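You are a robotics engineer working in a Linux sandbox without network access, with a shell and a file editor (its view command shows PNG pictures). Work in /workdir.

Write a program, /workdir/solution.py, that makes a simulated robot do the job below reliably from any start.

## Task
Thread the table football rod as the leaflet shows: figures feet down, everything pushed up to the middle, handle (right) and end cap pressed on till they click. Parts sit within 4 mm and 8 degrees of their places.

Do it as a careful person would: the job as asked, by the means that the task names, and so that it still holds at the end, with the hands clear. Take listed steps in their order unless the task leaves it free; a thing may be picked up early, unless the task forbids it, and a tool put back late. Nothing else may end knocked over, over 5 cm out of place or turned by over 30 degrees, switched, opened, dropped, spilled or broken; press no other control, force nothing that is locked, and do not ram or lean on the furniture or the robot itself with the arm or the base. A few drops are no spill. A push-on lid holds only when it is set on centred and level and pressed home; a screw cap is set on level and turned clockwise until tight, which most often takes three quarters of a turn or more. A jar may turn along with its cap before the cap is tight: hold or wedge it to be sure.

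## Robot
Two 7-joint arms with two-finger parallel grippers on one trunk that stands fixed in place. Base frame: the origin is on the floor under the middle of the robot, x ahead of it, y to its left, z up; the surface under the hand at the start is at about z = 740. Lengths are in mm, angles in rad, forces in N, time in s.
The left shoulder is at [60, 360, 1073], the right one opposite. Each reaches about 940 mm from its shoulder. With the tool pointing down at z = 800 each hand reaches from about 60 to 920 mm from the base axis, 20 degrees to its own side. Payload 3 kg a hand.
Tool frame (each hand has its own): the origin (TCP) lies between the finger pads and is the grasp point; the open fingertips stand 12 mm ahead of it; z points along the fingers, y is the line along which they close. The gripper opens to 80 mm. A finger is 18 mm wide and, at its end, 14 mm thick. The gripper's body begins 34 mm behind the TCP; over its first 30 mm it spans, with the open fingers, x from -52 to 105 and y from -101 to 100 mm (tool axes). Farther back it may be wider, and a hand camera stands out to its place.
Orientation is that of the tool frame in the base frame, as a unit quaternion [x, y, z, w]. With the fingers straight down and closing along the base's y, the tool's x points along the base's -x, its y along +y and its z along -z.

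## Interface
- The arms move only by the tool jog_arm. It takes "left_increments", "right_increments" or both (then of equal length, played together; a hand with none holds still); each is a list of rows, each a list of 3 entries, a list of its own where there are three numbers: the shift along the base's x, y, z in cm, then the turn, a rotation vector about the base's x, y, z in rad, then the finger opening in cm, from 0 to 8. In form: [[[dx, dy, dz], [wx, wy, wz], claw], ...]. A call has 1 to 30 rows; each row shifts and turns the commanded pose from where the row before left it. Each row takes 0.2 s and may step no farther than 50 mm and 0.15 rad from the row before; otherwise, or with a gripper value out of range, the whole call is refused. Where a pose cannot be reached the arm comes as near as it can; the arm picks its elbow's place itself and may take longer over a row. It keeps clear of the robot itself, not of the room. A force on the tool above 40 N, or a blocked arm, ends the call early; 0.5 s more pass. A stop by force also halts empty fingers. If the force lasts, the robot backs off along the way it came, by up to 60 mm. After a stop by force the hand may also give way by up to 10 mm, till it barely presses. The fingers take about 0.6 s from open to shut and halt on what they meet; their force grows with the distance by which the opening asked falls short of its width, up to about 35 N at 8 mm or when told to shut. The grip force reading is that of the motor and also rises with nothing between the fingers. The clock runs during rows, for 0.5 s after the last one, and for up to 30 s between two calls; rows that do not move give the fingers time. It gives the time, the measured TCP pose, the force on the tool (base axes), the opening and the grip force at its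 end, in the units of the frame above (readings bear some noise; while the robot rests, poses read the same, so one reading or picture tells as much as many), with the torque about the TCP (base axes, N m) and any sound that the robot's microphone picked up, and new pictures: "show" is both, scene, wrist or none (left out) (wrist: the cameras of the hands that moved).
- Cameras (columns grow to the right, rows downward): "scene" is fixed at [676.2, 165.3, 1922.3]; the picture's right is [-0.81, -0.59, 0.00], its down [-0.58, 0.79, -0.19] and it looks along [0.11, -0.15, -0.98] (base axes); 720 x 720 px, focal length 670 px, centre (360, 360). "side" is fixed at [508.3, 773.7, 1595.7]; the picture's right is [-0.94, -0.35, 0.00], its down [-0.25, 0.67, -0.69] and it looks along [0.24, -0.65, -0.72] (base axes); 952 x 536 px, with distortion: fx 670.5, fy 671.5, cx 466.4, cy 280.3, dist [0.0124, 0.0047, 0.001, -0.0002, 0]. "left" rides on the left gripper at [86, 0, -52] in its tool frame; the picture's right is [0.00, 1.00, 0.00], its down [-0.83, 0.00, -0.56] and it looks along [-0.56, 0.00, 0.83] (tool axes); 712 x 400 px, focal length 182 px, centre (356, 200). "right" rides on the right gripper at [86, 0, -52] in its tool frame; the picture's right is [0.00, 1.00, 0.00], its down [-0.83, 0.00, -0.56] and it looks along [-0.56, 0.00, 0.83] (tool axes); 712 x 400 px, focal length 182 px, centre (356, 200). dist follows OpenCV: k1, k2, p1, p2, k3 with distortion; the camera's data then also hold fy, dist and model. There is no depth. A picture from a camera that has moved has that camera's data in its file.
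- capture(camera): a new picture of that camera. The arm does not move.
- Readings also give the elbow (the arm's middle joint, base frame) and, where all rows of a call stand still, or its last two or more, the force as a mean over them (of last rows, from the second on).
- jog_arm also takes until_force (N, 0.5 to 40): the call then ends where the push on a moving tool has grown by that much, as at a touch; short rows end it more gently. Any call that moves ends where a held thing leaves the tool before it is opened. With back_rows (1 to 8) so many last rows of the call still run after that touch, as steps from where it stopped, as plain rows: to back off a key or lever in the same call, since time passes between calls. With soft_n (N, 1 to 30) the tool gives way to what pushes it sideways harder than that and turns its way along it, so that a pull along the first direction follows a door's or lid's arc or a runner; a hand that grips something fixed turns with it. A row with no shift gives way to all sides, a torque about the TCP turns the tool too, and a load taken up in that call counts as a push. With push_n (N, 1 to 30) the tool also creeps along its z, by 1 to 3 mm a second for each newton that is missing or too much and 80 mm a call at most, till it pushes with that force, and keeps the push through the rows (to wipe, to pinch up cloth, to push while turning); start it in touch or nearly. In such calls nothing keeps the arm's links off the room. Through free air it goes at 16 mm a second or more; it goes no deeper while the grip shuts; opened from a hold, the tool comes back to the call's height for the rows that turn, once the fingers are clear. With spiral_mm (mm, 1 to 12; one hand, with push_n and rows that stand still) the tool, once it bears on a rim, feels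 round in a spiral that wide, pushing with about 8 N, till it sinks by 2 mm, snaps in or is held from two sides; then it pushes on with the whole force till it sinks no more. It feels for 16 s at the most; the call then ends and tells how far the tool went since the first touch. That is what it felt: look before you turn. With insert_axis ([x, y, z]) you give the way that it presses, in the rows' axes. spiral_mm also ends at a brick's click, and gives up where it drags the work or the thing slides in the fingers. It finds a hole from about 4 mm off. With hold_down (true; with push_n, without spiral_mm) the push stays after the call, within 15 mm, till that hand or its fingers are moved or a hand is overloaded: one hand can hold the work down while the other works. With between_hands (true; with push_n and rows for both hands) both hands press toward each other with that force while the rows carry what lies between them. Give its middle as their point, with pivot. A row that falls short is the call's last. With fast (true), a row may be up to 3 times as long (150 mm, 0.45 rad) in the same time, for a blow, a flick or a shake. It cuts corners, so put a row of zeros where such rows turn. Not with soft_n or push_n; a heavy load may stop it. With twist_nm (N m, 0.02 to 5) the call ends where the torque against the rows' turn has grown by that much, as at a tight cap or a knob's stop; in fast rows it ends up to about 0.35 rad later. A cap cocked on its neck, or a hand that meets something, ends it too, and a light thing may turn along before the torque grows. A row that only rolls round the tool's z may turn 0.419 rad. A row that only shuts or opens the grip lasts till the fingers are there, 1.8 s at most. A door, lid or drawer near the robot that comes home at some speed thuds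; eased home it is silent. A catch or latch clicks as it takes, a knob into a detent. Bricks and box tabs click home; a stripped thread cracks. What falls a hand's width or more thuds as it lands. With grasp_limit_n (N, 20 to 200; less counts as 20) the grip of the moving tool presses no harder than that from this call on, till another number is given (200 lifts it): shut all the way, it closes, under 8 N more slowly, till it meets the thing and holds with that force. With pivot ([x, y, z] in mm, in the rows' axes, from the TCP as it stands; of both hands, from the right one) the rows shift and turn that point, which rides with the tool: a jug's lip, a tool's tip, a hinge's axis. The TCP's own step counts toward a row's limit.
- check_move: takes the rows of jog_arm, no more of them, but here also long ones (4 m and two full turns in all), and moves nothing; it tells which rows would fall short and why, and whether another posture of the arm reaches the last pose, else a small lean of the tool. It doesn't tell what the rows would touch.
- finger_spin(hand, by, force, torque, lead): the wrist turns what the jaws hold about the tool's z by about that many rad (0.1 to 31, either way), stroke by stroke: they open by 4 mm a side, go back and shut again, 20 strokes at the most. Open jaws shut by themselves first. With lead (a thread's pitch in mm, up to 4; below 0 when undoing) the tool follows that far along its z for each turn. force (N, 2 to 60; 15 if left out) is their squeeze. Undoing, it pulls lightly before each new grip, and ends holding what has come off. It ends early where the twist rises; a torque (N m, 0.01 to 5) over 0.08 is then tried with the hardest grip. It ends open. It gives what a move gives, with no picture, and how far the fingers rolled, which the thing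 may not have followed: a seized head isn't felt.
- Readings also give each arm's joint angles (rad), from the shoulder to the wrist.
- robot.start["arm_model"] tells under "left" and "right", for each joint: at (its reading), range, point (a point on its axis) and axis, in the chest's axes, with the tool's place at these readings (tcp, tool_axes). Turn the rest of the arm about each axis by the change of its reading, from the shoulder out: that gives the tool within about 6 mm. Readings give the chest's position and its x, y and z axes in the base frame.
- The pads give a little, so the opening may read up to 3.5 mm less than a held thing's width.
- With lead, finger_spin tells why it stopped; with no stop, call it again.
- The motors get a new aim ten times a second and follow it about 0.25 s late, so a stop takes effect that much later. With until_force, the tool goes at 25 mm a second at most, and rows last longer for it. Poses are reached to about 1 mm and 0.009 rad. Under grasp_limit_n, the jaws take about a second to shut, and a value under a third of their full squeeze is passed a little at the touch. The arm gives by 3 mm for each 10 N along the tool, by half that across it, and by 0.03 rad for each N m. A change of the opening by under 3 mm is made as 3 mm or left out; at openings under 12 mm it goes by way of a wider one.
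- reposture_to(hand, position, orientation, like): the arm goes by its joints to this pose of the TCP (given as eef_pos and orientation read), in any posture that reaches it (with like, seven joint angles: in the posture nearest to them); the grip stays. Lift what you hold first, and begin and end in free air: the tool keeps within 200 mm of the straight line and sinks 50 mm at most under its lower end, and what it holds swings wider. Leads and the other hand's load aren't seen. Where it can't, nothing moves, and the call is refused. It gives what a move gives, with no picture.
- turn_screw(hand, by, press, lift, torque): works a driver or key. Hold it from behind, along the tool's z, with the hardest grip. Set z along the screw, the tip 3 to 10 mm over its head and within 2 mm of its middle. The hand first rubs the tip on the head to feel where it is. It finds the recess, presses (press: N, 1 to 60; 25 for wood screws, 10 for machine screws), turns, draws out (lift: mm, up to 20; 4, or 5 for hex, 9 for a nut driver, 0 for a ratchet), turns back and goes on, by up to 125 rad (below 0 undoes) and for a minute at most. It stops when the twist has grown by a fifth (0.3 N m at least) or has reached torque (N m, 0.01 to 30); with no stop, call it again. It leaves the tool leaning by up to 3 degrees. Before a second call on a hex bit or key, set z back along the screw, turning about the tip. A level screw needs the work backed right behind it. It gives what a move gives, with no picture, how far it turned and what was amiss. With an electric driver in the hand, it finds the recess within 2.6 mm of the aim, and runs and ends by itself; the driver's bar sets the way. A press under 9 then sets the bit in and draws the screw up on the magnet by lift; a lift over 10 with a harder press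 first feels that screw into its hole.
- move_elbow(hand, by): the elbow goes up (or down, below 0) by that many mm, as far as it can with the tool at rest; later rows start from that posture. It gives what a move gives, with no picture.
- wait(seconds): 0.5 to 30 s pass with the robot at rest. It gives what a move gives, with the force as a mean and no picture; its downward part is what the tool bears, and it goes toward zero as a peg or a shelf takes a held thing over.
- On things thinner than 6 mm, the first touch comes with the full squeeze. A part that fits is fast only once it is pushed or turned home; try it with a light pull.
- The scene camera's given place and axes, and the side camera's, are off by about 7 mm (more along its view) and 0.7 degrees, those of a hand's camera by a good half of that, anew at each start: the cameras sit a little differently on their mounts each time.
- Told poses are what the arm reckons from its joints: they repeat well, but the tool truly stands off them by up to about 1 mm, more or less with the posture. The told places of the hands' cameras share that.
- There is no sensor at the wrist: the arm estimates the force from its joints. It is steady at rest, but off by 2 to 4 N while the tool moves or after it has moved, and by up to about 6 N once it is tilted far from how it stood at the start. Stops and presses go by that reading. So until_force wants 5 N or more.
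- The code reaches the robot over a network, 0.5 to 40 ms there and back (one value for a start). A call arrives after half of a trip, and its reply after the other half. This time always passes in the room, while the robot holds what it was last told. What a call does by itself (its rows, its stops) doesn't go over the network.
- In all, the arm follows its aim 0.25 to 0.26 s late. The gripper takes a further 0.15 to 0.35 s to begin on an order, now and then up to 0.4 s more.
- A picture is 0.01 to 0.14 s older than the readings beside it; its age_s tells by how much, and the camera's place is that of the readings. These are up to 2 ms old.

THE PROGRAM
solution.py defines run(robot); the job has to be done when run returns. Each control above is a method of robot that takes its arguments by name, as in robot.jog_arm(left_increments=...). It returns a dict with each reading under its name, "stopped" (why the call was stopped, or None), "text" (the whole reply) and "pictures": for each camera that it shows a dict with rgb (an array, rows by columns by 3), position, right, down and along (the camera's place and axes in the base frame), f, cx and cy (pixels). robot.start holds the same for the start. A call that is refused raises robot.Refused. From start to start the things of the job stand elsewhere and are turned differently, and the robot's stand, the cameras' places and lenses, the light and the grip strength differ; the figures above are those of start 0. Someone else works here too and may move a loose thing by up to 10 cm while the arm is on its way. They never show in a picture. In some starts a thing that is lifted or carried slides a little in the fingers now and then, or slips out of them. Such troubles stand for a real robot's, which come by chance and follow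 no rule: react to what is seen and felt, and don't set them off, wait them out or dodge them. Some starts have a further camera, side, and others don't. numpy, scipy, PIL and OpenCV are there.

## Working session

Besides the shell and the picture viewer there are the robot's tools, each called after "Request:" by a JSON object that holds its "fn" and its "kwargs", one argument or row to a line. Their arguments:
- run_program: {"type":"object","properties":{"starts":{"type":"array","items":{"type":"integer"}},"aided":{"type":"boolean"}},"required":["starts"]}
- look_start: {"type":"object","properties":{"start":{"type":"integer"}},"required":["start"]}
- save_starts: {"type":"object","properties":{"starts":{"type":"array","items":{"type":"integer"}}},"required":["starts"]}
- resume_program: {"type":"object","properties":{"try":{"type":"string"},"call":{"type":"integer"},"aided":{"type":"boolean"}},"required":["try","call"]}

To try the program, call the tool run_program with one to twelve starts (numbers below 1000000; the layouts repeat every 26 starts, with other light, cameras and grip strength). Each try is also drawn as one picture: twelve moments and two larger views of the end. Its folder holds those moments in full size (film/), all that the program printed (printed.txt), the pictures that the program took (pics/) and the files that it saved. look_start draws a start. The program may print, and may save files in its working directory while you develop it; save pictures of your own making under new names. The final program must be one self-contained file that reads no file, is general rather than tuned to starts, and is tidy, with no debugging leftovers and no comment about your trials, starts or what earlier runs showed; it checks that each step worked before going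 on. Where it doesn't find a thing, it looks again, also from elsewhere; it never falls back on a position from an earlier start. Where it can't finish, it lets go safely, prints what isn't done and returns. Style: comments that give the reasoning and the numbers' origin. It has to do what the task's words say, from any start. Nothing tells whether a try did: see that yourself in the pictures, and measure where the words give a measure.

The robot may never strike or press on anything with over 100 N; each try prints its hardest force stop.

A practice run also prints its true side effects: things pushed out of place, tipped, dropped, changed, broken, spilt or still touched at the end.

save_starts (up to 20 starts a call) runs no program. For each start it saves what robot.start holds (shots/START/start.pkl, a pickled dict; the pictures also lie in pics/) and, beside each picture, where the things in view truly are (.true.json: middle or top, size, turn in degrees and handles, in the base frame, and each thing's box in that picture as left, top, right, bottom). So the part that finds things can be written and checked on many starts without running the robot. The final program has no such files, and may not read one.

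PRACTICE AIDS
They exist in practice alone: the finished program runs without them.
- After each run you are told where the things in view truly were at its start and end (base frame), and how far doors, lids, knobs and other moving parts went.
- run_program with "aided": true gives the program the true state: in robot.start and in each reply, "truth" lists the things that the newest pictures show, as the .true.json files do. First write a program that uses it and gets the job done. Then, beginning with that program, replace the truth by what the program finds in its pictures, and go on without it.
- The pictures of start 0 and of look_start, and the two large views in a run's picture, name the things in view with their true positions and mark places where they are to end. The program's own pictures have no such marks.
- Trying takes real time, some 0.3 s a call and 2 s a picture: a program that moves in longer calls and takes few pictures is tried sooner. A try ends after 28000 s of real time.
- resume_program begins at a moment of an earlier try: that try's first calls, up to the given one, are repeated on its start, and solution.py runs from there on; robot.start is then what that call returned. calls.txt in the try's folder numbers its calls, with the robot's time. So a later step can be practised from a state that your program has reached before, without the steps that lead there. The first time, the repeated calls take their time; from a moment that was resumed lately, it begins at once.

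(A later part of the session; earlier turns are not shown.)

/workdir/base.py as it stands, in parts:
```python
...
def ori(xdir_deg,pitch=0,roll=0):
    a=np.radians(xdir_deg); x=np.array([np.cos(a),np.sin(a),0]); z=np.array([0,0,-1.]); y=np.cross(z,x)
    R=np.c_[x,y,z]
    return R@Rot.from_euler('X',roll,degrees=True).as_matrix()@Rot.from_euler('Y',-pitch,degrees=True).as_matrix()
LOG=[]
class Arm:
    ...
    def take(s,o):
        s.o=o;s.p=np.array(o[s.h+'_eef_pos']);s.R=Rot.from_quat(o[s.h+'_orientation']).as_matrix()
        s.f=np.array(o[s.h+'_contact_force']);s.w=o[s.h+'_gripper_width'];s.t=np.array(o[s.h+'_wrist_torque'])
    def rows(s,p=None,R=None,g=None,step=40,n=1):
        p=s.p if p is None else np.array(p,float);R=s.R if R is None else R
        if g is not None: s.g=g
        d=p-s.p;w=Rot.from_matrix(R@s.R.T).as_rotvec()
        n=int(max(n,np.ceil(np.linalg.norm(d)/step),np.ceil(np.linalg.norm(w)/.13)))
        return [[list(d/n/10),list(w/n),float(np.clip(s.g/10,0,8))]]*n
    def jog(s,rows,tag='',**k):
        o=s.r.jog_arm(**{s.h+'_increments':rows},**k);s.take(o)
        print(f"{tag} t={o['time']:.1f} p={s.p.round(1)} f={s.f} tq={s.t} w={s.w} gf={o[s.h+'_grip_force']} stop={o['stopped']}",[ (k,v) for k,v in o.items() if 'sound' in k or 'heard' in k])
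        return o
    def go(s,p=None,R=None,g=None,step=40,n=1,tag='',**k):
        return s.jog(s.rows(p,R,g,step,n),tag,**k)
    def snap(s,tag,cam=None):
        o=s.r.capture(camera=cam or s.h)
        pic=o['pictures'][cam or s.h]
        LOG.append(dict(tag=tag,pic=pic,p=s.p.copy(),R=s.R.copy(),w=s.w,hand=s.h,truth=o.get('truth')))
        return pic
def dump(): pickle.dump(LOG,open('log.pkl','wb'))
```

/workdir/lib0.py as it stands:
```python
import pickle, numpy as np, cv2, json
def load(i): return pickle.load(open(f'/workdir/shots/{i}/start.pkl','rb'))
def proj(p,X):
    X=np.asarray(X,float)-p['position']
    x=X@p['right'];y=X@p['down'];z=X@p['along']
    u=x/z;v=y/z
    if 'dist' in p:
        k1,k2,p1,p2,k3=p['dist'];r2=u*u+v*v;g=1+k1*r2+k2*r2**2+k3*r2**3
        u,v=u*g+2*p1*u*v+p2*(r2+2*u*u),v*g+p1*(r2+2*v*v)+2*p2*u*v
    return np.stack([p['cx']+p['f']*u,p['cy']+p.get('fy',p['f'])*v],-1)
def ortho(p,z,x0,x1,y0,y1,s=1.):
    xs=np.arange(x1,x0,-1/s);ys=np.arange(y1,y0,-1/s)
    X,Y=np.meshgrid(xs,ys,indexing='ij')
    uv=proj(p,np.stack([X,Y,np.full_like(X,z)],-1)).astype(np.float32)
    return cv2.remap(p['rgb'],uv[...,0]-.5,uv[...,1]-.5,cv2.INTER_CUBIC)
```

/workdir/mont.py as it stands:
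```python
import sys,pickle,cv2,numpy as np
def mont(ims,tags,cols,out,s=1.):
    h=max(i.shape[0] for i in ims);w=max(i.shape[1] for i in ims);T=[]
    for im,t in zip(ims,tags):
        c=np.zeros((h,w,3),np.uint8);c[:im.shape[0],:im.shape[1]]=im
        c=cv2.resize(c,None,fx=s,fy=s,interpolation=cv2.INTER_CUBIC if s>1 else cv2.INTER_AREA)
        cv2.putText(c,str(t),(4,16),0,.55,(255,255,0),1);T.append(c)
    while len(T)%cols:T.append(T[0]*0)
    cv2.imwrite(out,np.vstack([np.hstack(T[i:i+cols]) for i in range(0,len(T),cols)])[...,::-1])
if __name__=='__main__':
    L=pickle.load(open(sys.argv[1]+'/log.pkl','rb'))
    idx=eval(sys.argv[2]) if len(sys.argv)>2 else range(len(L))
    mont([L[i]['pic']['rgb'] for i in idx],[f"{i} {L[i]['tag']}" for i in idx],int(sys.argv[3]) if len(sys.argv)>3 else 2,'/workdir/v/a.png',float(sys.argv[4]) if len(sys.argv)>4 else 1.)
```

View /workdir/v/a.png

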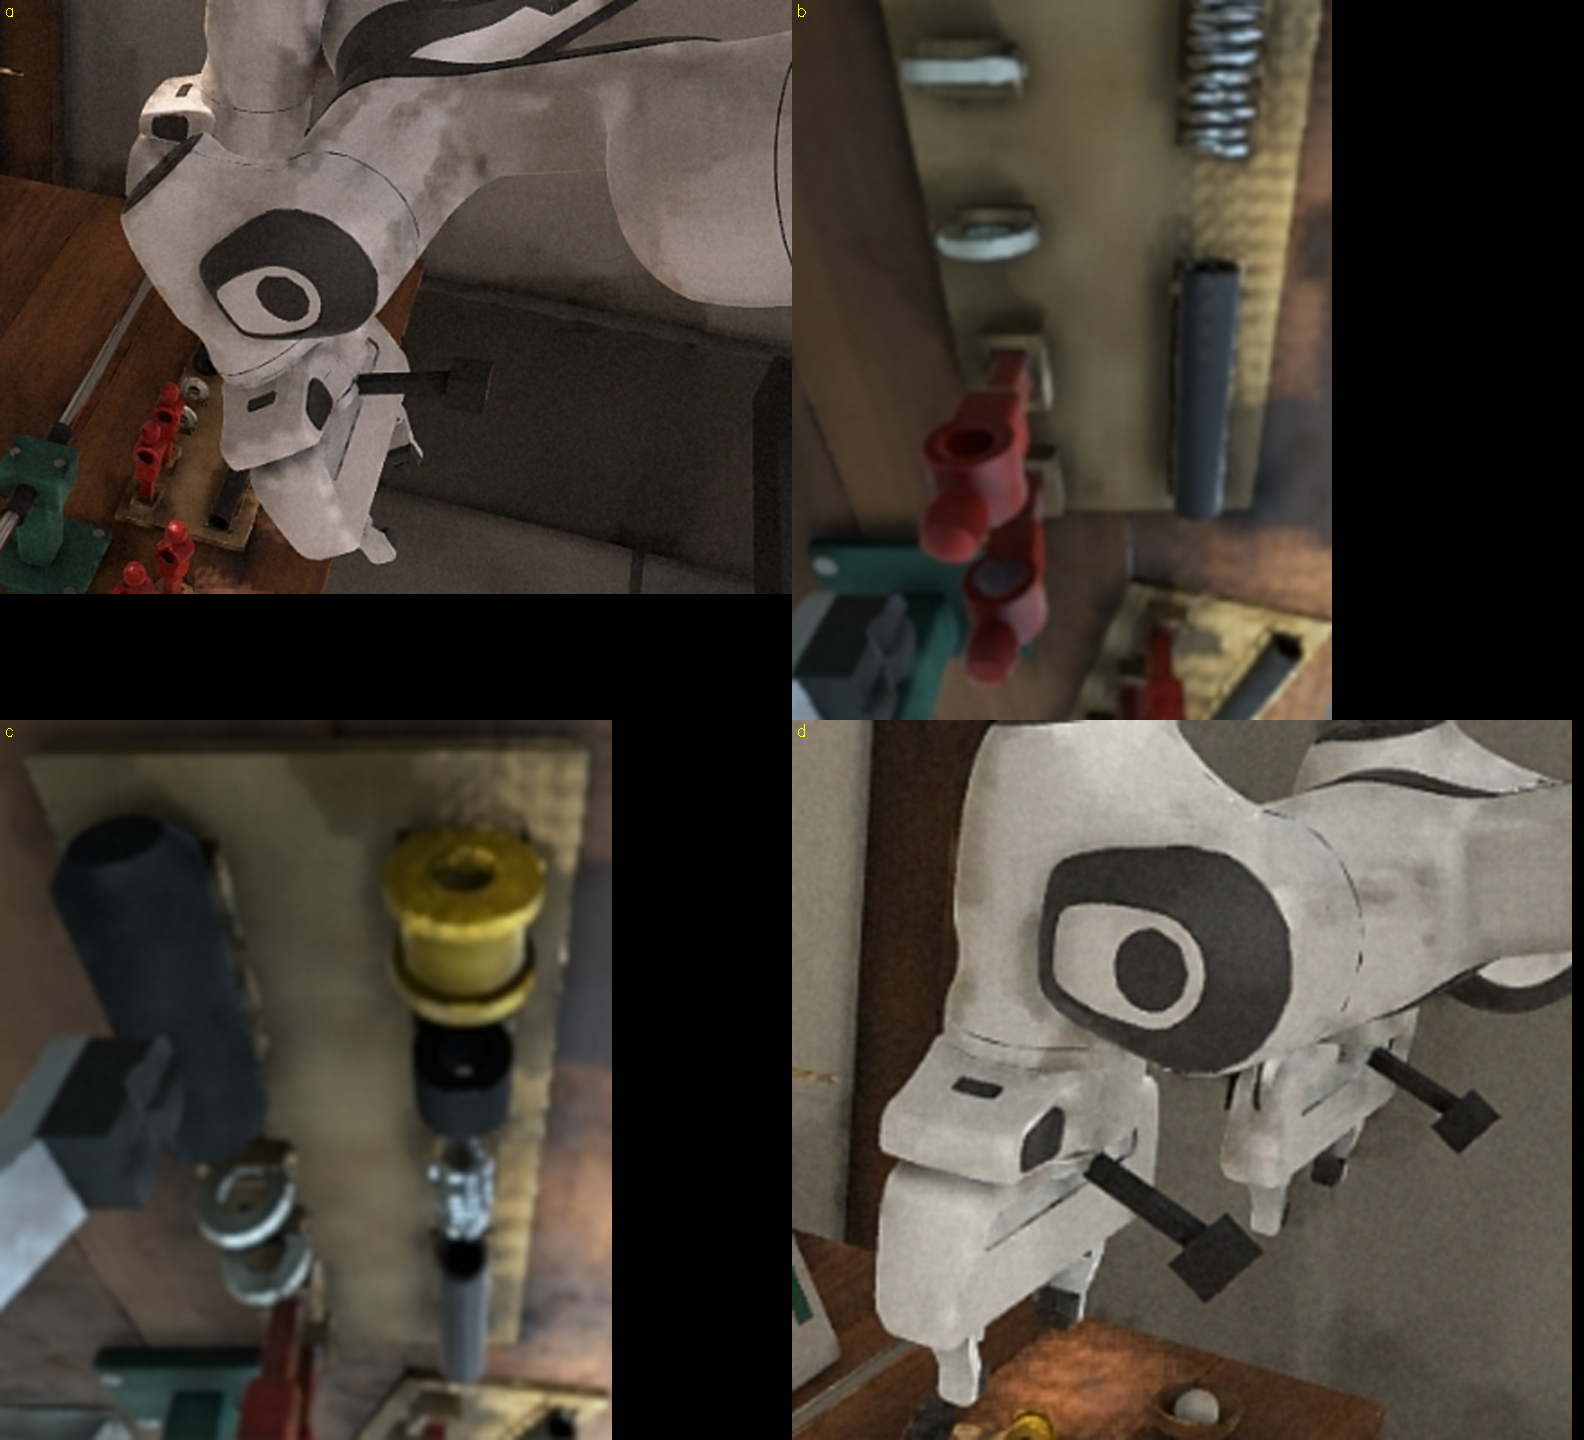

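```bash
cd /workdir; python3 - <<'E'
import pickle,cv2,numpy as np,json
from lib0 import *
np.set_printoptions(precision=1,suppress=True,linewidth=200)
L=pickle.load(open('runs/004_start0/log.pkl','rb'))
p=L[1]['pic']
def ray(p,u,v): return p['along']+p['right']*(u-p['cx'])/p['f']+p['down']*(v-p['cy'])/p['f']
d=ray(p,298.7,206.7); t=(-91-p['position'][1])/d[1]; print(p['position']+t*d)
d=ray(p,240+(1000-792)/3,60+578/3); t=(-31-p['position'][1])/d[1]; print(p['position']+t*d)
# board pattern
pat={0:[],1:[]}
B={}
for i in range(26):
    t=json.load(open(f'shots/{i}/pics/000_scene.true.json'))['things']
    for k in (0,1):
        P=np.array([x['centre'] for x in t[8*k:8*k+8]])[:,:2]
        a=(P[5]-P[0])+(P[7]-P[1]);a/=np.linalg.norm(a)
        n=np.array([-a[1],a[0]]); n*=np.sign(n[0])
        loc=np.c_[(P-P[0])@a,(P-P[0])@n];pat[k].append(loc);B[i,k]=(P[0],a,n)
for k in (0,1): print(np.mean(pat[k],0).T,np.std(pat[k],0).max())
for i in range(26):
    o,a,n=B[i,0];o2,a2,n2=B[i,1]
    print(i,'handle',o+a*205,o+a*300,'bear',o+a*290-76*n,'| cap',o2+a2*255,'bear',o2+a2*290-76*n2)
pickle.dump(B,open('boards.pkl','wb'))
ims=[]
for i in [1,7,17,3]:
  d=load(i)
  for k in (0,1):
    o,a,n=B[i,k];s=2.2
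    S,N=np.meshgrid(np.arange(-40,340,1/s),np.arange(40,-120,-1/s))
    X=np.dstack([o[0]+S*a[0]+N*n[0],o[1]+S*a[1]+N*n[1],S*0+760])
    uv=proj(d['pictures']['scene'],X).astype(np.float32)
    ims.append(cv2.remap(d['pictures']['scene']['rgb'],uv[...,0]-.5,uv[...,1]-.5,cv2.INTER_CUBIC))
from mont import mont
mont(ims[:6],range(8),2,'v/a.png')
E
```

```text
[751.6 -91.  822. ]
[750.7 -31.  823. ]
[[  0.   45.   60.  115.  160.1 162.  227.9 290. ]
 [  0.  -76.2  -0.1  -0.1 -76.2  -0.2 -76.  -76. ]] 0.5043254295383255
[[  0.   45.   60.1 115.  160.1 162.  228.1 290. ]
 [  0.  -76.   -0.1  -0.  -76.   -0.  -76.  -76. ]] 0.5151591533480575
0 handle [ 750. -224.] [ 750.9 -319. ] bear [ 674.9 -309.7] | cap [762.7 336.5] bear [700.6 392.5]
1 handle [ 702.1 -162.6] [ 707.7 -257.5] bear [ 631.2 -252. ] | cap [693.2 434.9] bear [618.3 472.3]
2 handle [ 779.5 -203.1] [ 805.6 -294.4] bear [ 729.8 -305.7] | cap [783.7 434.2] bear [723.2 492. ]
3 handle [ 691.5 -191. ] [ 691.7 -286. ] bear [ 615.7 -276.2] | cap [689.4 388. ] bear [610.6 416.1]
4 handle [ 708. -217.] [ 709.4 -312. ] bear [ 633.3 -303.1] | cap [750.6 458.5] bear [678.8 501.5]
5 handle [ 711.4 -206.7] [ 706.5 -301.6] bear [ 631.2 -287.7] | cap [693.6 345.8] bear [619.2 383.9]
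6 handle [ 743.3 -219.5] [ 728.6 -313.4] bear [ 655.  -291.7] | cap [775.9 377.9] bear [711.1 430.8]
7 handle [ 703. -166.] [ 704.9 -260.9] bear [ 628.7 -252.4] | cap [746.1 369. ] bear [679.4 419.6]
8 handle [ 727.7 -170.8] [ 737.8 -265.3] bear [ 661.1 -263.4] | cap [694.5 388.7] bear [616.8 419.9]
9 handle [ 771.  -163.3] [ 803.9 -252.4] bear [ 729.1 -269.4] | cap [708.1 437.3] bear [626.8 457. ]
10 handle [ 714.4 -194.8] [ 710.5 -289.7] bear [ 635.  -276.6] | cap [753.9 462.1] bear [688.  513.7]
11 handle [ 716.1 -215.6] [ 692.5 -307.6] bear [ 621.4 -279. ] | cap [722.  365.4] bear [648.5 405.4]
12 handle [ 714.5 -122. ] [ 715.2 -217. ] bear [ 639.1 -207.6] | cap [698.6 479.6] bear [617.9 501.8]
13 handle [ 777.6 -223.9] [ 781.  -318.8] bear [ 704.7 -311.6] | cap [741.9 482.4] bear [668.4 522.4]
14 handle [ 769.5 -104.9] [ 801.7 -194.2] bear [ 726.8 -210.6] | cap [723.5 476.9] bear [643.  499.7]
15 handle [ 730.1 -174.2] [ 738.5 -268.8] bear [ 661.9 -265.6] | cap [716.2 468.9] bear [633. 478.]
16 handle [ 724.6 -210.9] [ 728.  -305.8] bear [ 651.7 -298.6] | cap [762.9 432.3] bear [692.8 478. ]
17 handle [ 715.1 -135.4] [ 722.2 -230.2] bear [ 645.6 -225.8] | cap [710.6 401. ] bear [634.7 436.2]
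18 handle [ 692.4 -179.8] [ 688.4 -274.7] bear [ 612.9 -261.6] | cap [790.8 343.1] bear [734.3 404.8]
19 handle [ 703.  -217.9] [ 700.6 -312.9] bear [ 624.9 -301. ] | cap [787.1 458. ] bear [719.5 507.3]
20 handle [ 730.  -162.9] [ 732.4 -257.9] bear [ 656.1 -249.8] | cap [780.9 490. ] bear [705.1 525.6]
21 handle [ 699.6 -160.6] [ 705.4 -255.4] bear [ 629.  -250.1] | cap [787.5 443.3] bear [726.2 500.2]
22 handle [ 696.6 -199.6] [ 702.4 -294.4] bear [ 626.  -289.1] | cap [726.4 462.2] bear [644.2 477.5]
23 handle [ 692.4 -158.9] [ 689.  -253.8] bear [ 613.4 -241. ] | cap [800.1 442.9] bear [741.1 502.3]
24 handle [ 725.5 -159. ] [ 726.7 -254. ] bear [ 650.6 -244.9] | cap [781.1 439.9] bear [708.6 481.7]
25 handle [ 794.9 -172.8] [ 824.5 -263. ] bear [ 749.2 -277.2] | cap [783.8 476. ] bear [708.3 512.1]
```

View /workdir/v/a.png

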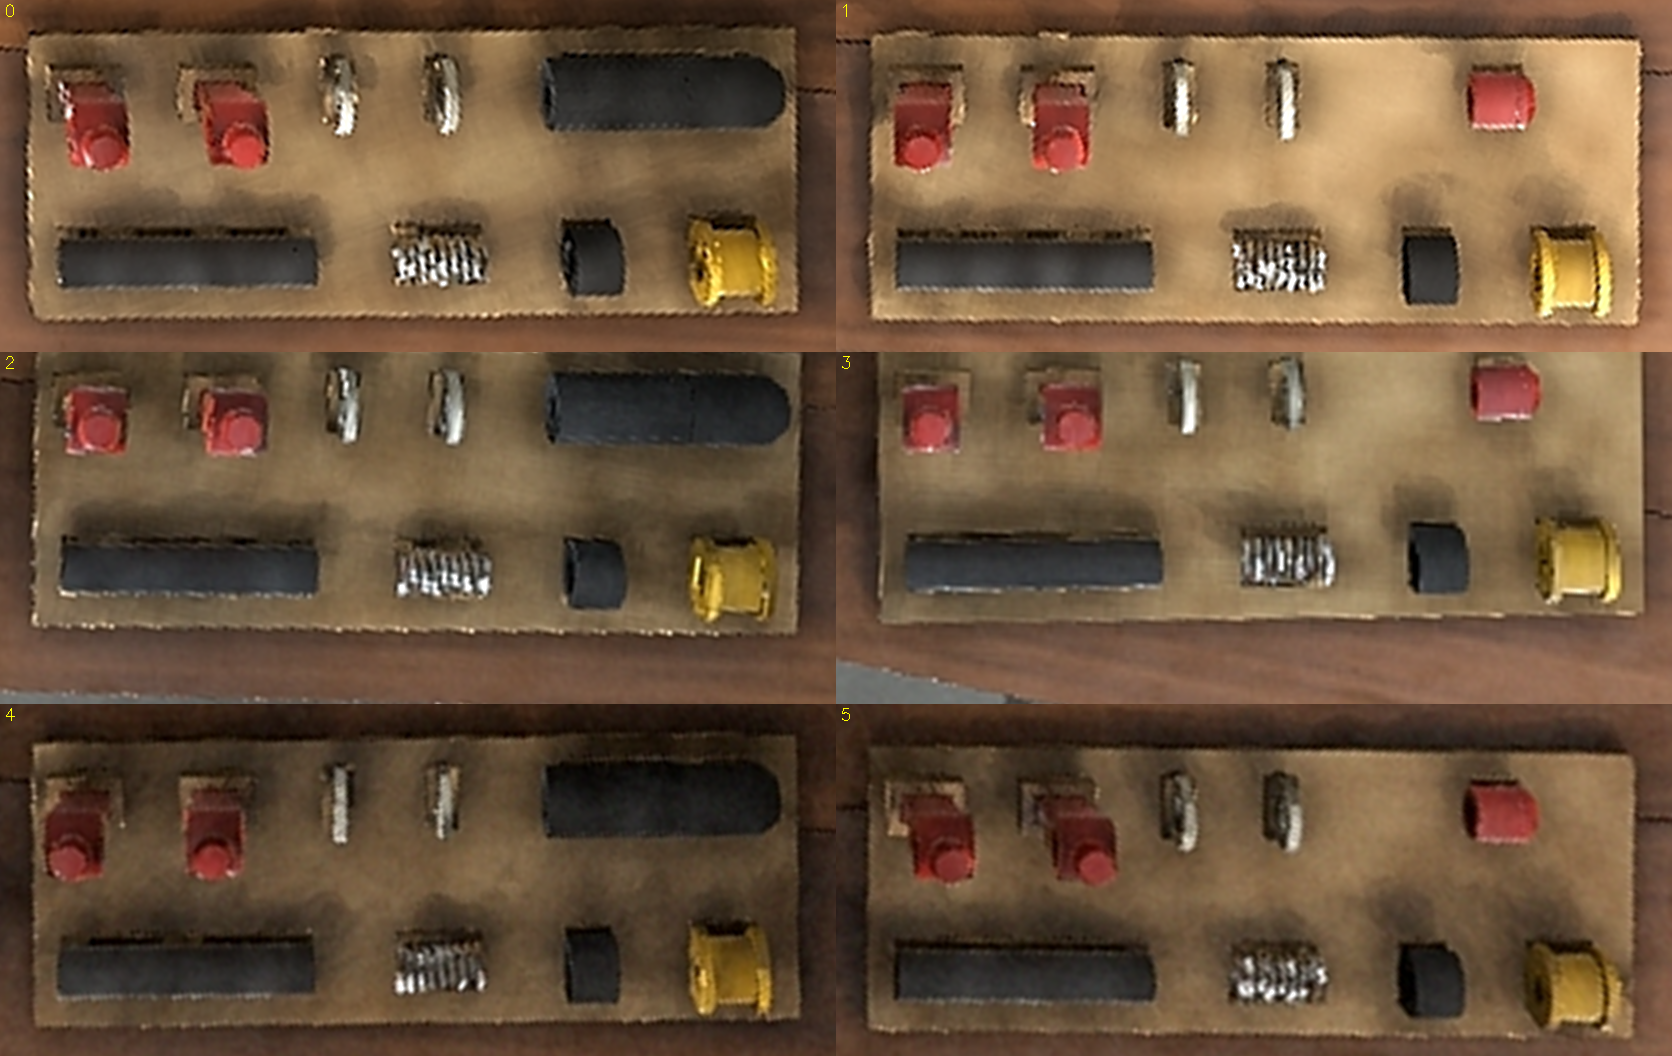

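```bash
cd /workdir; cat > e2.py <<'E'
def run(robot):
    a=Arm(robot,'right'); b=Arm(robot,'left')
    R=ori(-90)
    a.go([700,-300,1000],R)
    # grip the rod
    a.go([812,-280,900],g=40); a.go([812,-280,866],step=10,until_force=8,tag='down')
    for g in (25,20,15,0):
        a.go(g=g,n=3,tag=f'g{g}')
    o=robot.wait(seconds=1);a.take(o);print(a.p,a.f,a.t)
    a.snap('gripped')
    a.go(n=10,soft_n=1,tag='soft')
    a.go(n=10,soft_n=1,tag='soft')
    a.go(g=40,n=3)
    a.go([812,-280,900],g=0,n=3)
    a.go([812,-280,870],step=2,until_force=6,tag='top')
    a.go([812,-280,900])
    a.go([812,-345,900]);a.go([812,-345,865]);a.go([812,-315,865],step=2,until_force=6,tag='tip')
    a.go([812,-350,865]); a.go([812,-350,950])
    # push the board's edge
    R=ori(180)
    a.go([620,-200,900],R)
    a.go([620,-200,765]); a.go([620,-200,745],step=2,until_force=6,tag='table')
    p=a.p.copy();a.go(p+[0,0,3]); a.snap('b0')
    a.go(p+[30,0,3],step=2,until_force=15,tag='board'); a.snap('b1')
    a.go(p+[0,0,3]);a.go([620,-200,900])
    a.go([710,-210,900]);a.go([710,-210,775]);a.go([710,-210,745],step=2,until_force=6,tag='board top')
    a.go([710,-210,950])
    b.go([520,150,1000]); b.go(g=50,n=3); b.snap('pads')
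    dump()
E
cat base.py e2.py > solution.py
python3 - <<'E'
from lib0 import *
from scipy.optimize import least_squares
from scipy.spatial.transform import Rotation as Rot
import itertools
np.set_printoptions(precision=1,suppress=True,linewidth=200)
def fit(i,c):
    d=load(i);p=d['pictures'][c];T=[t for t in json.load(open(f'shots/{i}/pics/000_{c}.true.json'))['things'] if 'box' in t]
    H,W=p['rgb'].shape[:2]
    T=[t for t in T if t['box'][0]>1 and t['box'][1]>1 and t['box'][2]<W-2 and t['box'][3]<H-2]
    def cam(x):
        q=dict(p);R=Rot.from_rotvec(x[3:]/1000).as_matrix();q['position']=p['position']+x[:3]
        for k in('right','down','along'):q[k]=R@p[k]
        return q
    def f(x):
        q=cam(x);r=[]
        for t in T:
            b=np.array(t['box']);r+=list(proj(q,t['centre'])-(b[:2]+b[2:])/2)
        return np.r_[r,x[:3]/7,x[3:]/12]
    s=least_squares(f,np.zeros(6),loss='soft_l1');return cam(s.x),s.x,np.median(abs(s.fun))
ims=[]
for i in range(26):
    q,x,e=fit(i,'scene')
    im=ortho(q,865,790,835,-330,510,2)
    for y in (-312,488): cv2.line(im,(int((510-y)*2),0),(int((510-y)*2),20),(255,255,0))
    cv2.line(im,(0,46),(30,46),(0,255,0));cv2.line(im,(1650,46),(1680,46),(0,255,0))
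    cv2.putText(im,str(i),(50,16),0,.55,(255,255,0),1)
    ims.append(im[15:75])
cv2.imwrite('v/a.png',np.vstack(ims)[...,::-1])
E
```

```text
(no output)
```

View /workdir/v/a.png

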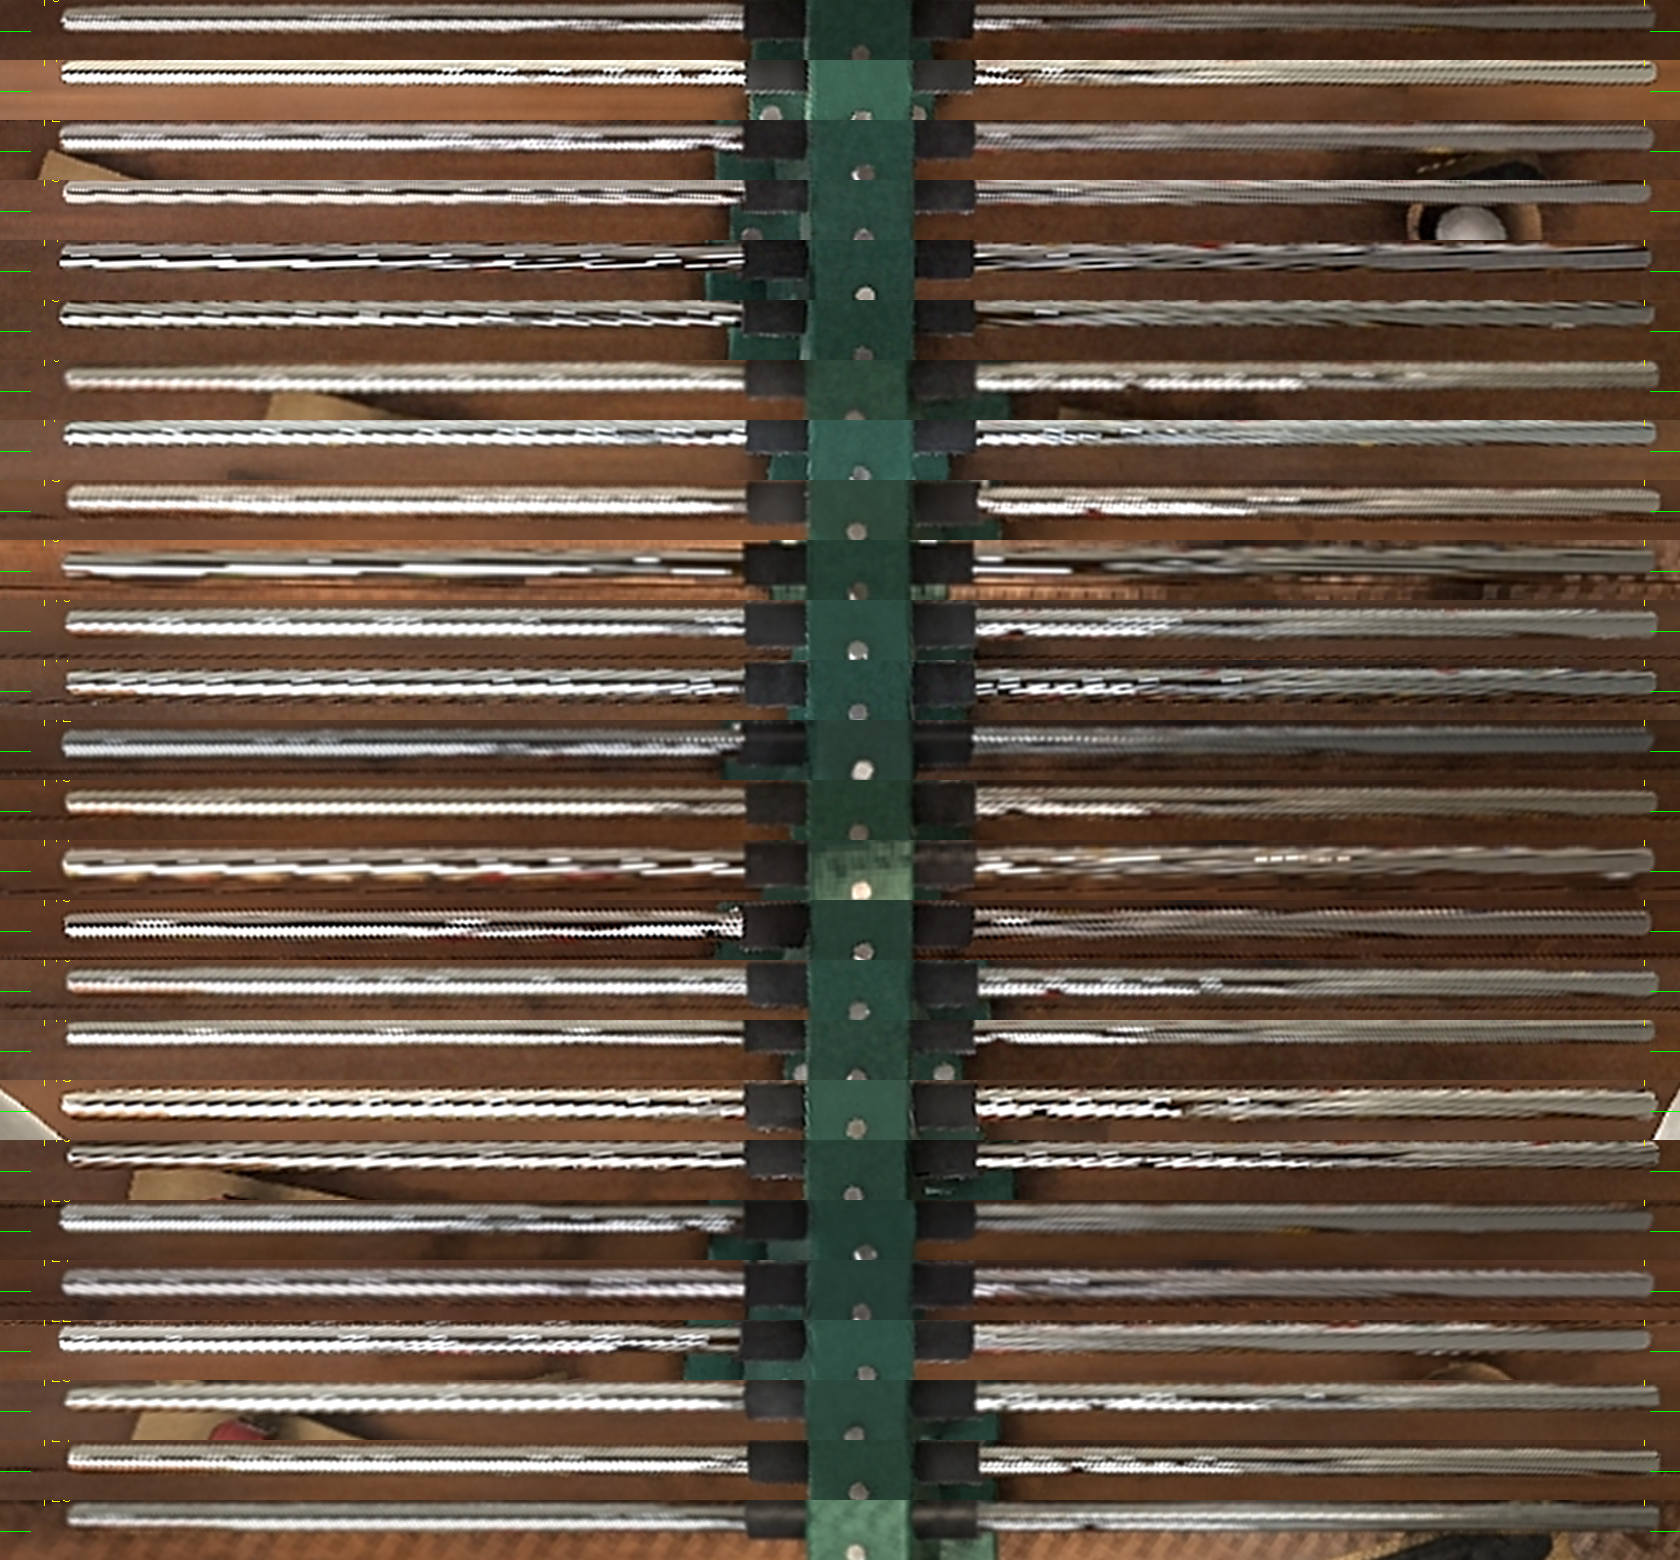

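Request:
{"fn": "run_program", "kwargs": {
  "starts": [0],
  "aided": true
}}

```text
start 0: the program ran to its end; ended at 57 s after 36 calls; force stops 1, the hardest at 54 N; side effects: none; picture: runs/005_start0/film.png
truly, at the start (base frame, mm): football figure middle [748.0, -19.0, 800.0], turned -89.0 degrees; spacer tube middle [672.0, -64.0, 759.0], turned -89.0 degrees; football figure middle [748.0, -79.0, 800.0], turned -89.0 degrees; nylon washer middle [749.0, -134.0, 763.0], turned -89.0 degrees; buffer spring middle [673.0, -179.0, 758.0], turned -89.0 degrees; nylon washer middle [749.0, -181.0, 763.0], turned -89.0 degrees; rubber bumper middle [674.0, -247.0, 762.0], turned -89.0 degrees; rod bearing middle [675.0, -309.0, 765.0], turned -89.0 degrees; football figure middle [687.0, 93.0, 800.0], turned -107.0 degrees; spacer tube middle [628.0, 159.0, 759.0], turned -107.0 degrees; football figure middle [705.0, 151.0, 800.0], turned -107.0 degrees; nylon washer middle [721.0, 203.0, 763.0], turned -107.0 degrees; buffer spring middle [662.0, 269.0, 758.0], turned -107.0 degrees; nylon washer middle [735.0, 248.0, 763.0], turned -107.0 degrees; rubber bumper middle [683.0, 334.0, 762.0], turned -107.0 degrees; rod bearing middle [701.0, 393.0, 765.0], turned -107.0 degrees
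truly, at the end (base frame, mm): football figure middle [753.0, -16.0, 800.0], turned -87.0 degrees; spacer tube middle [680.0, -64.0, 759.0], turned -87.0 degrees; football figure middle [756.0, -76.0, 800.0], turned -87.0 degrees; nylon washer middle [760.0, -131.0, 764.0], turned -87.0 degrees; buffer spring middle [685.0, -179.0, 758.0], turned -87.0 degrees; nylon washer middle [761.0, -178.0, 764.0], turned -87.0 degrees; rubber bumper middle [688.0, -247.0, 763.0], turned -88.0 degrees; rod bearing middle [691.0, -309.0, 765.0], turned -88.0 degrees; football figure middle [687.0, 93.0, 800.0], turned -107.0 degrees; spacer tube middle [628.0, 159.0, 759.0], turned -107.0 degrees; football figure middle [705.0, 151.0, 800.0], turned -107.0 degrees; nylon washer middle [721.0, 203.0, 763.0], turned -107.0 degrees; buffer spring middle [662.0, 269.0, 758.0], turned -107.0 degrees; nylon washer middle [735.0, 248.0, 763.0], turned -107.0 degrees; rubber bumper middle [683.0, 334.0, 762.0], turned -107.0 degrees; rod bearing middle [701.0, 393.0, 765.0], turned -107.0 degrees
the commanded pose now lies on the row's line, as far along as the tool got []
 t=27.2 p=[ 811.6 -279.9  899.1] f=[-1.   1.   1.7] tq=[-0.05 -0.08 -0.11] w=0.0 gf=27.4 stop=None []
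 t=28.9 p=[ 812.1 -344.9  900. ] f=[-0.3 -0.4  2. ] tq=[ 0.01 -0.08 -0.08] w=0.0 gf=26.9 stop=None []
 t=29.6 p=[ 812.2 -344.3  867.3] f=[-0.2  0.9  2. ] tq=[-0.03 -0.08  0.02] w=0.0 gf=27.5 stop=None []
tip t=32.3 p=[ 812.  -328.6  863.5] f=[-0.6 -1.3  0. ] tq=[ 0.01 -0.13 -0.1 ] w=0.0 gf=27.3 stop=stopped in row 11 (right hand): the force on the tool changed by as much as was asked; the commanded pose now lies on the row's line, as far along as the tool got []
 t=33.2 p=[ 812.  -350.5  865.3] f=[-1.4 -1.   2. ] tq=[ 0.1  -0.17 -0.18] w=0.0 gf=27.1 stop=None []
 t=35.1 p=[ 811.8 -350.7  950.4] f=[-0.9  0.3  1.6] tq=[-0.1  -0.2  -0.11] w=0.0 gf=27.2 stop=None []
 t=38.2 p=[ 619.9 -200.1  900. ] f=[-1.   0.7  0.4] tq=[-0.14 -0.13 -0.04] w=0.0 gf=26.9 stop=None []
 t=39.5 p=[ 619.6 -200.1  764.6] f=[-0.4  0.6  0.5] tq=[-0.17 -0.04 -0.1 ] w=0.0 gf=26.4 stop=None []
table t=41.6 p=[ 620.4 -199.6  752.5] f=[-1.1  0.7  1.8] tq=[-0.05 -0.12 -0.03] w=0.0 gf=27.0 stop=stopped in row 8 (right hand): the force on the tool changed by as much as was asked; the commanded pose now lies on the row's line, as far along as the tool got []
 t=42.3 p=[ 620.  -199.9  755.7] f=[-0.5  1.1  0.5] tq=[-0.1  -0.03 -0.05] w=0.0 gf=27.4 stop=None []
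board t=46.1 p=[ 649.1 -199.6  755.5] f=[-3.3 -0.1  2.8] tq=[-0.12  0.03 -0.03] w=0.0 gf=27.2 stop=None []
 t=46.8 p=[ 621.9 -199.8  755.3] f=[0.7 0.3 1.2] tq=[-0.06  0.07  0.08] w=0.0 gf=27.4 stop=None []
 t=48.1 p=[ 619.6 -199.6  900.3] f=[0.6 0.9 0.6] tq=[-0.13  0.06 -0.01] w=0.0 gf=27.2 stop=None []
 t=49.3 p=[ 710.1 -209.9  899.8] f=[-1.3  1.3  2.5] tq=[-0.17 -0.17 -0.09] w=0.0 gf=27.6 stop=None []
 t=50.6 p=[ 709.6 -210.2  774.9] f=[-0.5  0.2  0.8] tq=[-0.05 -0.04 -0.05] w=0.0 gf=27.2 stop=None []
board top t=53.1 p=[ 709.9 -209.8  760.3] f=[-0.6  0.1  1.8] tq=[-0.02 -0.08 -0.07] w=0.0 gf=27.3 stop=stopped in row 10 (right hand): the force on the tool changed by as much as was asked; the commanded pose now lies on the row's line, as far along as the tool got []
 t=54.6 p=[ 709.5 -210.1  950.2] f=[-0.3 -0.3  0.9] tq=[-0.02 -0.03 -0.06] w=0.0 gf=27.0 stop=None []
 t=55.9 p=[ 519.  150. 1000.] f=[1.  1.1 1. ] tq=[-0.18  0.06  0.03] w=80.0 gf=0.1 stop=None []
 t=57.4 p=[ 519.4  150.3 1000.1] f=[-1.1  0.4  1.9] tq=[ 0.01 -0.17 -0.1 ] w=50.0 gf=0.1 stop=None []
```

```bash
cd /workdir; head -16 runs/005_start0/printed.txt | cut -c1-260; python3 - <<'E'
import pickle,cv2,numpy as np
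from mont import mont
L=pickle.load(open('runs/005_start0/log.pkl','rb'))
r=lambda im,s:cv2.resize(im,None,fx=s,fy=s,interpolation=cv2.INTER_CUBIC)
mont([r(L[0]['pic']['rgb'][220:380,280:440],4),r(L[3]['pic']['rgb'][240:380,240:470],4)],'ab',2,'v/a.png')
E
```

```text
 t=3.2 p=[ 698.9 -299.6 1001. ] f=[-0.6  1.3  1. ] tq=[-0.23 -0.16  0.  ] w=80.0 gf=0.0 stop=None []
 t=5.2 p=[ 813.1 -280.3  900.4] f=[-0.2  0.2  1.1] tq=[-0.04 -0.05 -0.06] w=40.0 gf=0.0 stop=None []
down t=7.1 p=[ 811.4 -280.2  865.9] f=[0.1 0.5 2.1] tq=[-0.09 -0.09 -0.01] w=40.0 gf=0.0 stop=None []
g25 t=8.7 p=[ 813.9 -280.1  866.1] f=[8.8 2.1 0.3] tq=[-0.15 -0.19 -0.06] w=26.3 gf=4.6 stop=None []
g20 t=10.0 p=[ 815.8 -280.1  865.9] f=[14.7  3.  -0.5] tq=[-0.16 -0.26 -0.15] w=22.6 gf=7.3 stop=None []
g15 t=11.5 p=[ 817.7 -280.1  866. ] f=[22.9  2.1 -4.2] tq=[-0.14 -0.39 -0.15] w=18.2 gf=11.4 stop=None []
g0 t=12.5 p=[ 819.6 -280.2  865.9] f=[3.3 0.1 0. ] tq=[ 0.18 -0.12 -0.05] w=13.8 gf=26.4 stop=stopped in row 1 (right hand): the force on the tool passed its limit at 54 N (the readings are from after the stop); the commanded pose is now the measured one []
[ 819.5 -280.6  866.9] [3.  0.  0.9] [-0.01 -0.04 -0.06]
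soft t=17.0 p=[ 819.6 -280.6  866.9] f=[1.1 0.2 1.7] tq=[-0.05  0.27 -0.03] w=13.8 gf=34.8 stop=None []
soft t=19.5 p=[ 819.8 -280.6  866.9] f=[ 0.4 -1.   1.4] tq=[ 0.15 -0.28 -0.04] w=13.8 gf=35.1 stop=None []
 t=21.8 p=[ 819.6 -280.   866.7] f=[0.  1.8 1.5] tq=[-0.19 -0.05 -0.06] w=39.8 gf=0.0 stop=None []
 t=22.9 p=[ 811.4 -279.8  898.9] f=[ 0.3  0.7 -0.2] tq=[-0.15  0.06 -0.14] w=0.0 gf=26.9 stop=None []
top t=26.4 p=[ 812.2 -279.6  874.7] f=[-0.4  0.2  2.3] tq=[-0.09 -0.11 -0.04] w=0.0 gf=27.4 stop=stopped in row 15 (right hand): the force on the tool changed by as much as was asked; the commanded pose now lies on the row's line, as far along as the tool got 
 t=27.2 p=[ 811.6 -279.9  899.1] f=[-1.   1.   1.7] tq=[-0.05 -0.08 -0.11] w=0.0 gf=27.4 stop=None []
 t=28.9 p=[ 812.1 -344.9  900. ] f=[-0.3 -0.4  2. ] tq=[ 0.01 -0.08 -0.08] w=0.0 gf=26.9 stop=None []
 t=29.6 p=[ 812.2 -344.3  867.3] f=[-0.2  0.9  2. ] tq=[-0.03 -0.08  0.02] w=0.0 gf=27.5 stop=None []
```

View /workdir/v/a.png

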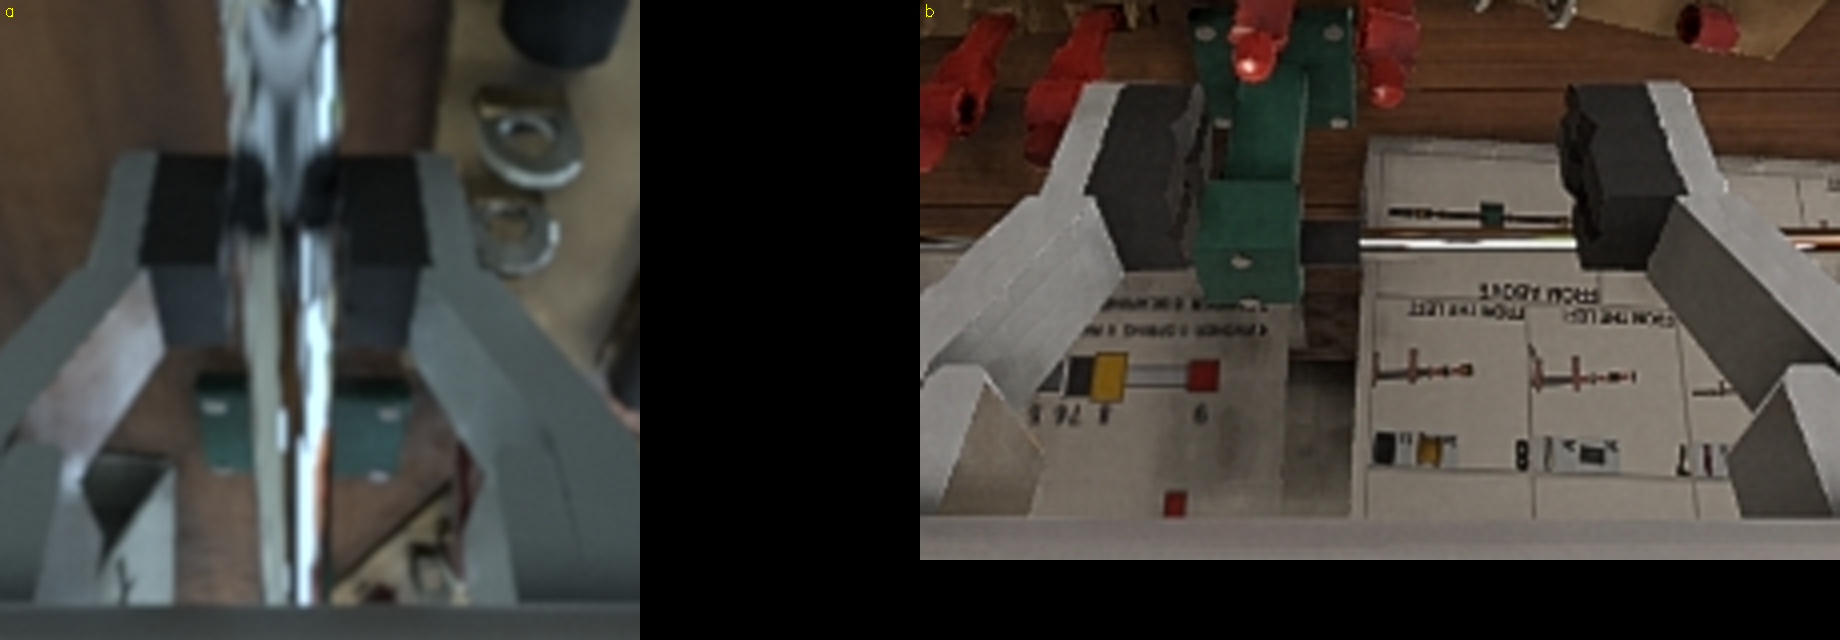

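```bash
cd /workdir; cat >> base.py <<'E'
def T(o,i=None):
    t=o.get('truth')
    return [(x['name'].split()[-1][:3],x['centre'],x['yaw'],x['tilt']) for x in t] if i is None else (t[i]['centre'],t[i]['yaw'],t[i]['tilt'])
def fine(a,p,R=None,tag='',tol=.25):
    for k in range(4):
        r=a.rows(p,R); a.jog(r+[[[0,0,0],[0,0,0],r[0][2]]]*2,tag+'.fine')
        if np.linalg.norm(a.p-p)<tol: break
E
cat > e3.py <<'E'
def run(robot):
    a=Arm(robot,'right'); b=Arm(robot,'left')
    R=ori(-90)
    a.go([700,-300,1000],R)
    a.go([820,-290,900],g=0); fine(a,[820,-290,880],R)
    a.go([820,-290,865],step=1,until_force=5,tag='top')
    a.go([820,-290,885]);a.go(g=30,n=3)
    fine(a,[820,-290,858],R)
    for g in (20,16,0): a.go(g=g,n=3,tag=f'g{g}')
    a.go(g=30,n=3)
    a.go([820,-290,950],g=45)
    # figure
    a.go([690,42,900],ori(-86)); a.snap('above')
    fine(a,[690,42,824],ori(-86)); a.snap('around')
    a.go(g=0,n=3,tag='grip'); a.snap('held')
    a.go(a.p+[0,0,20],step=10,tag='lift'); a.go([690,42,930]); a.snap('lifted')
    a.go([760,-350,930],R); a.go([820,-350,880],R); fine(a,[820,-338,858],R); a.snap('pre')
    b.go([680,-100,1000]); b.snap('look')
    b.go([600,200,1000])
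    a.go([820,-300,858],step=2,until_force=6,tag='thread'); a.snap('on'); print(T(dict(truth=LOG[-1]['truth']),0))
    dump()
E
cat base.py e3.py > solution.py
```

```text
(no output)
```

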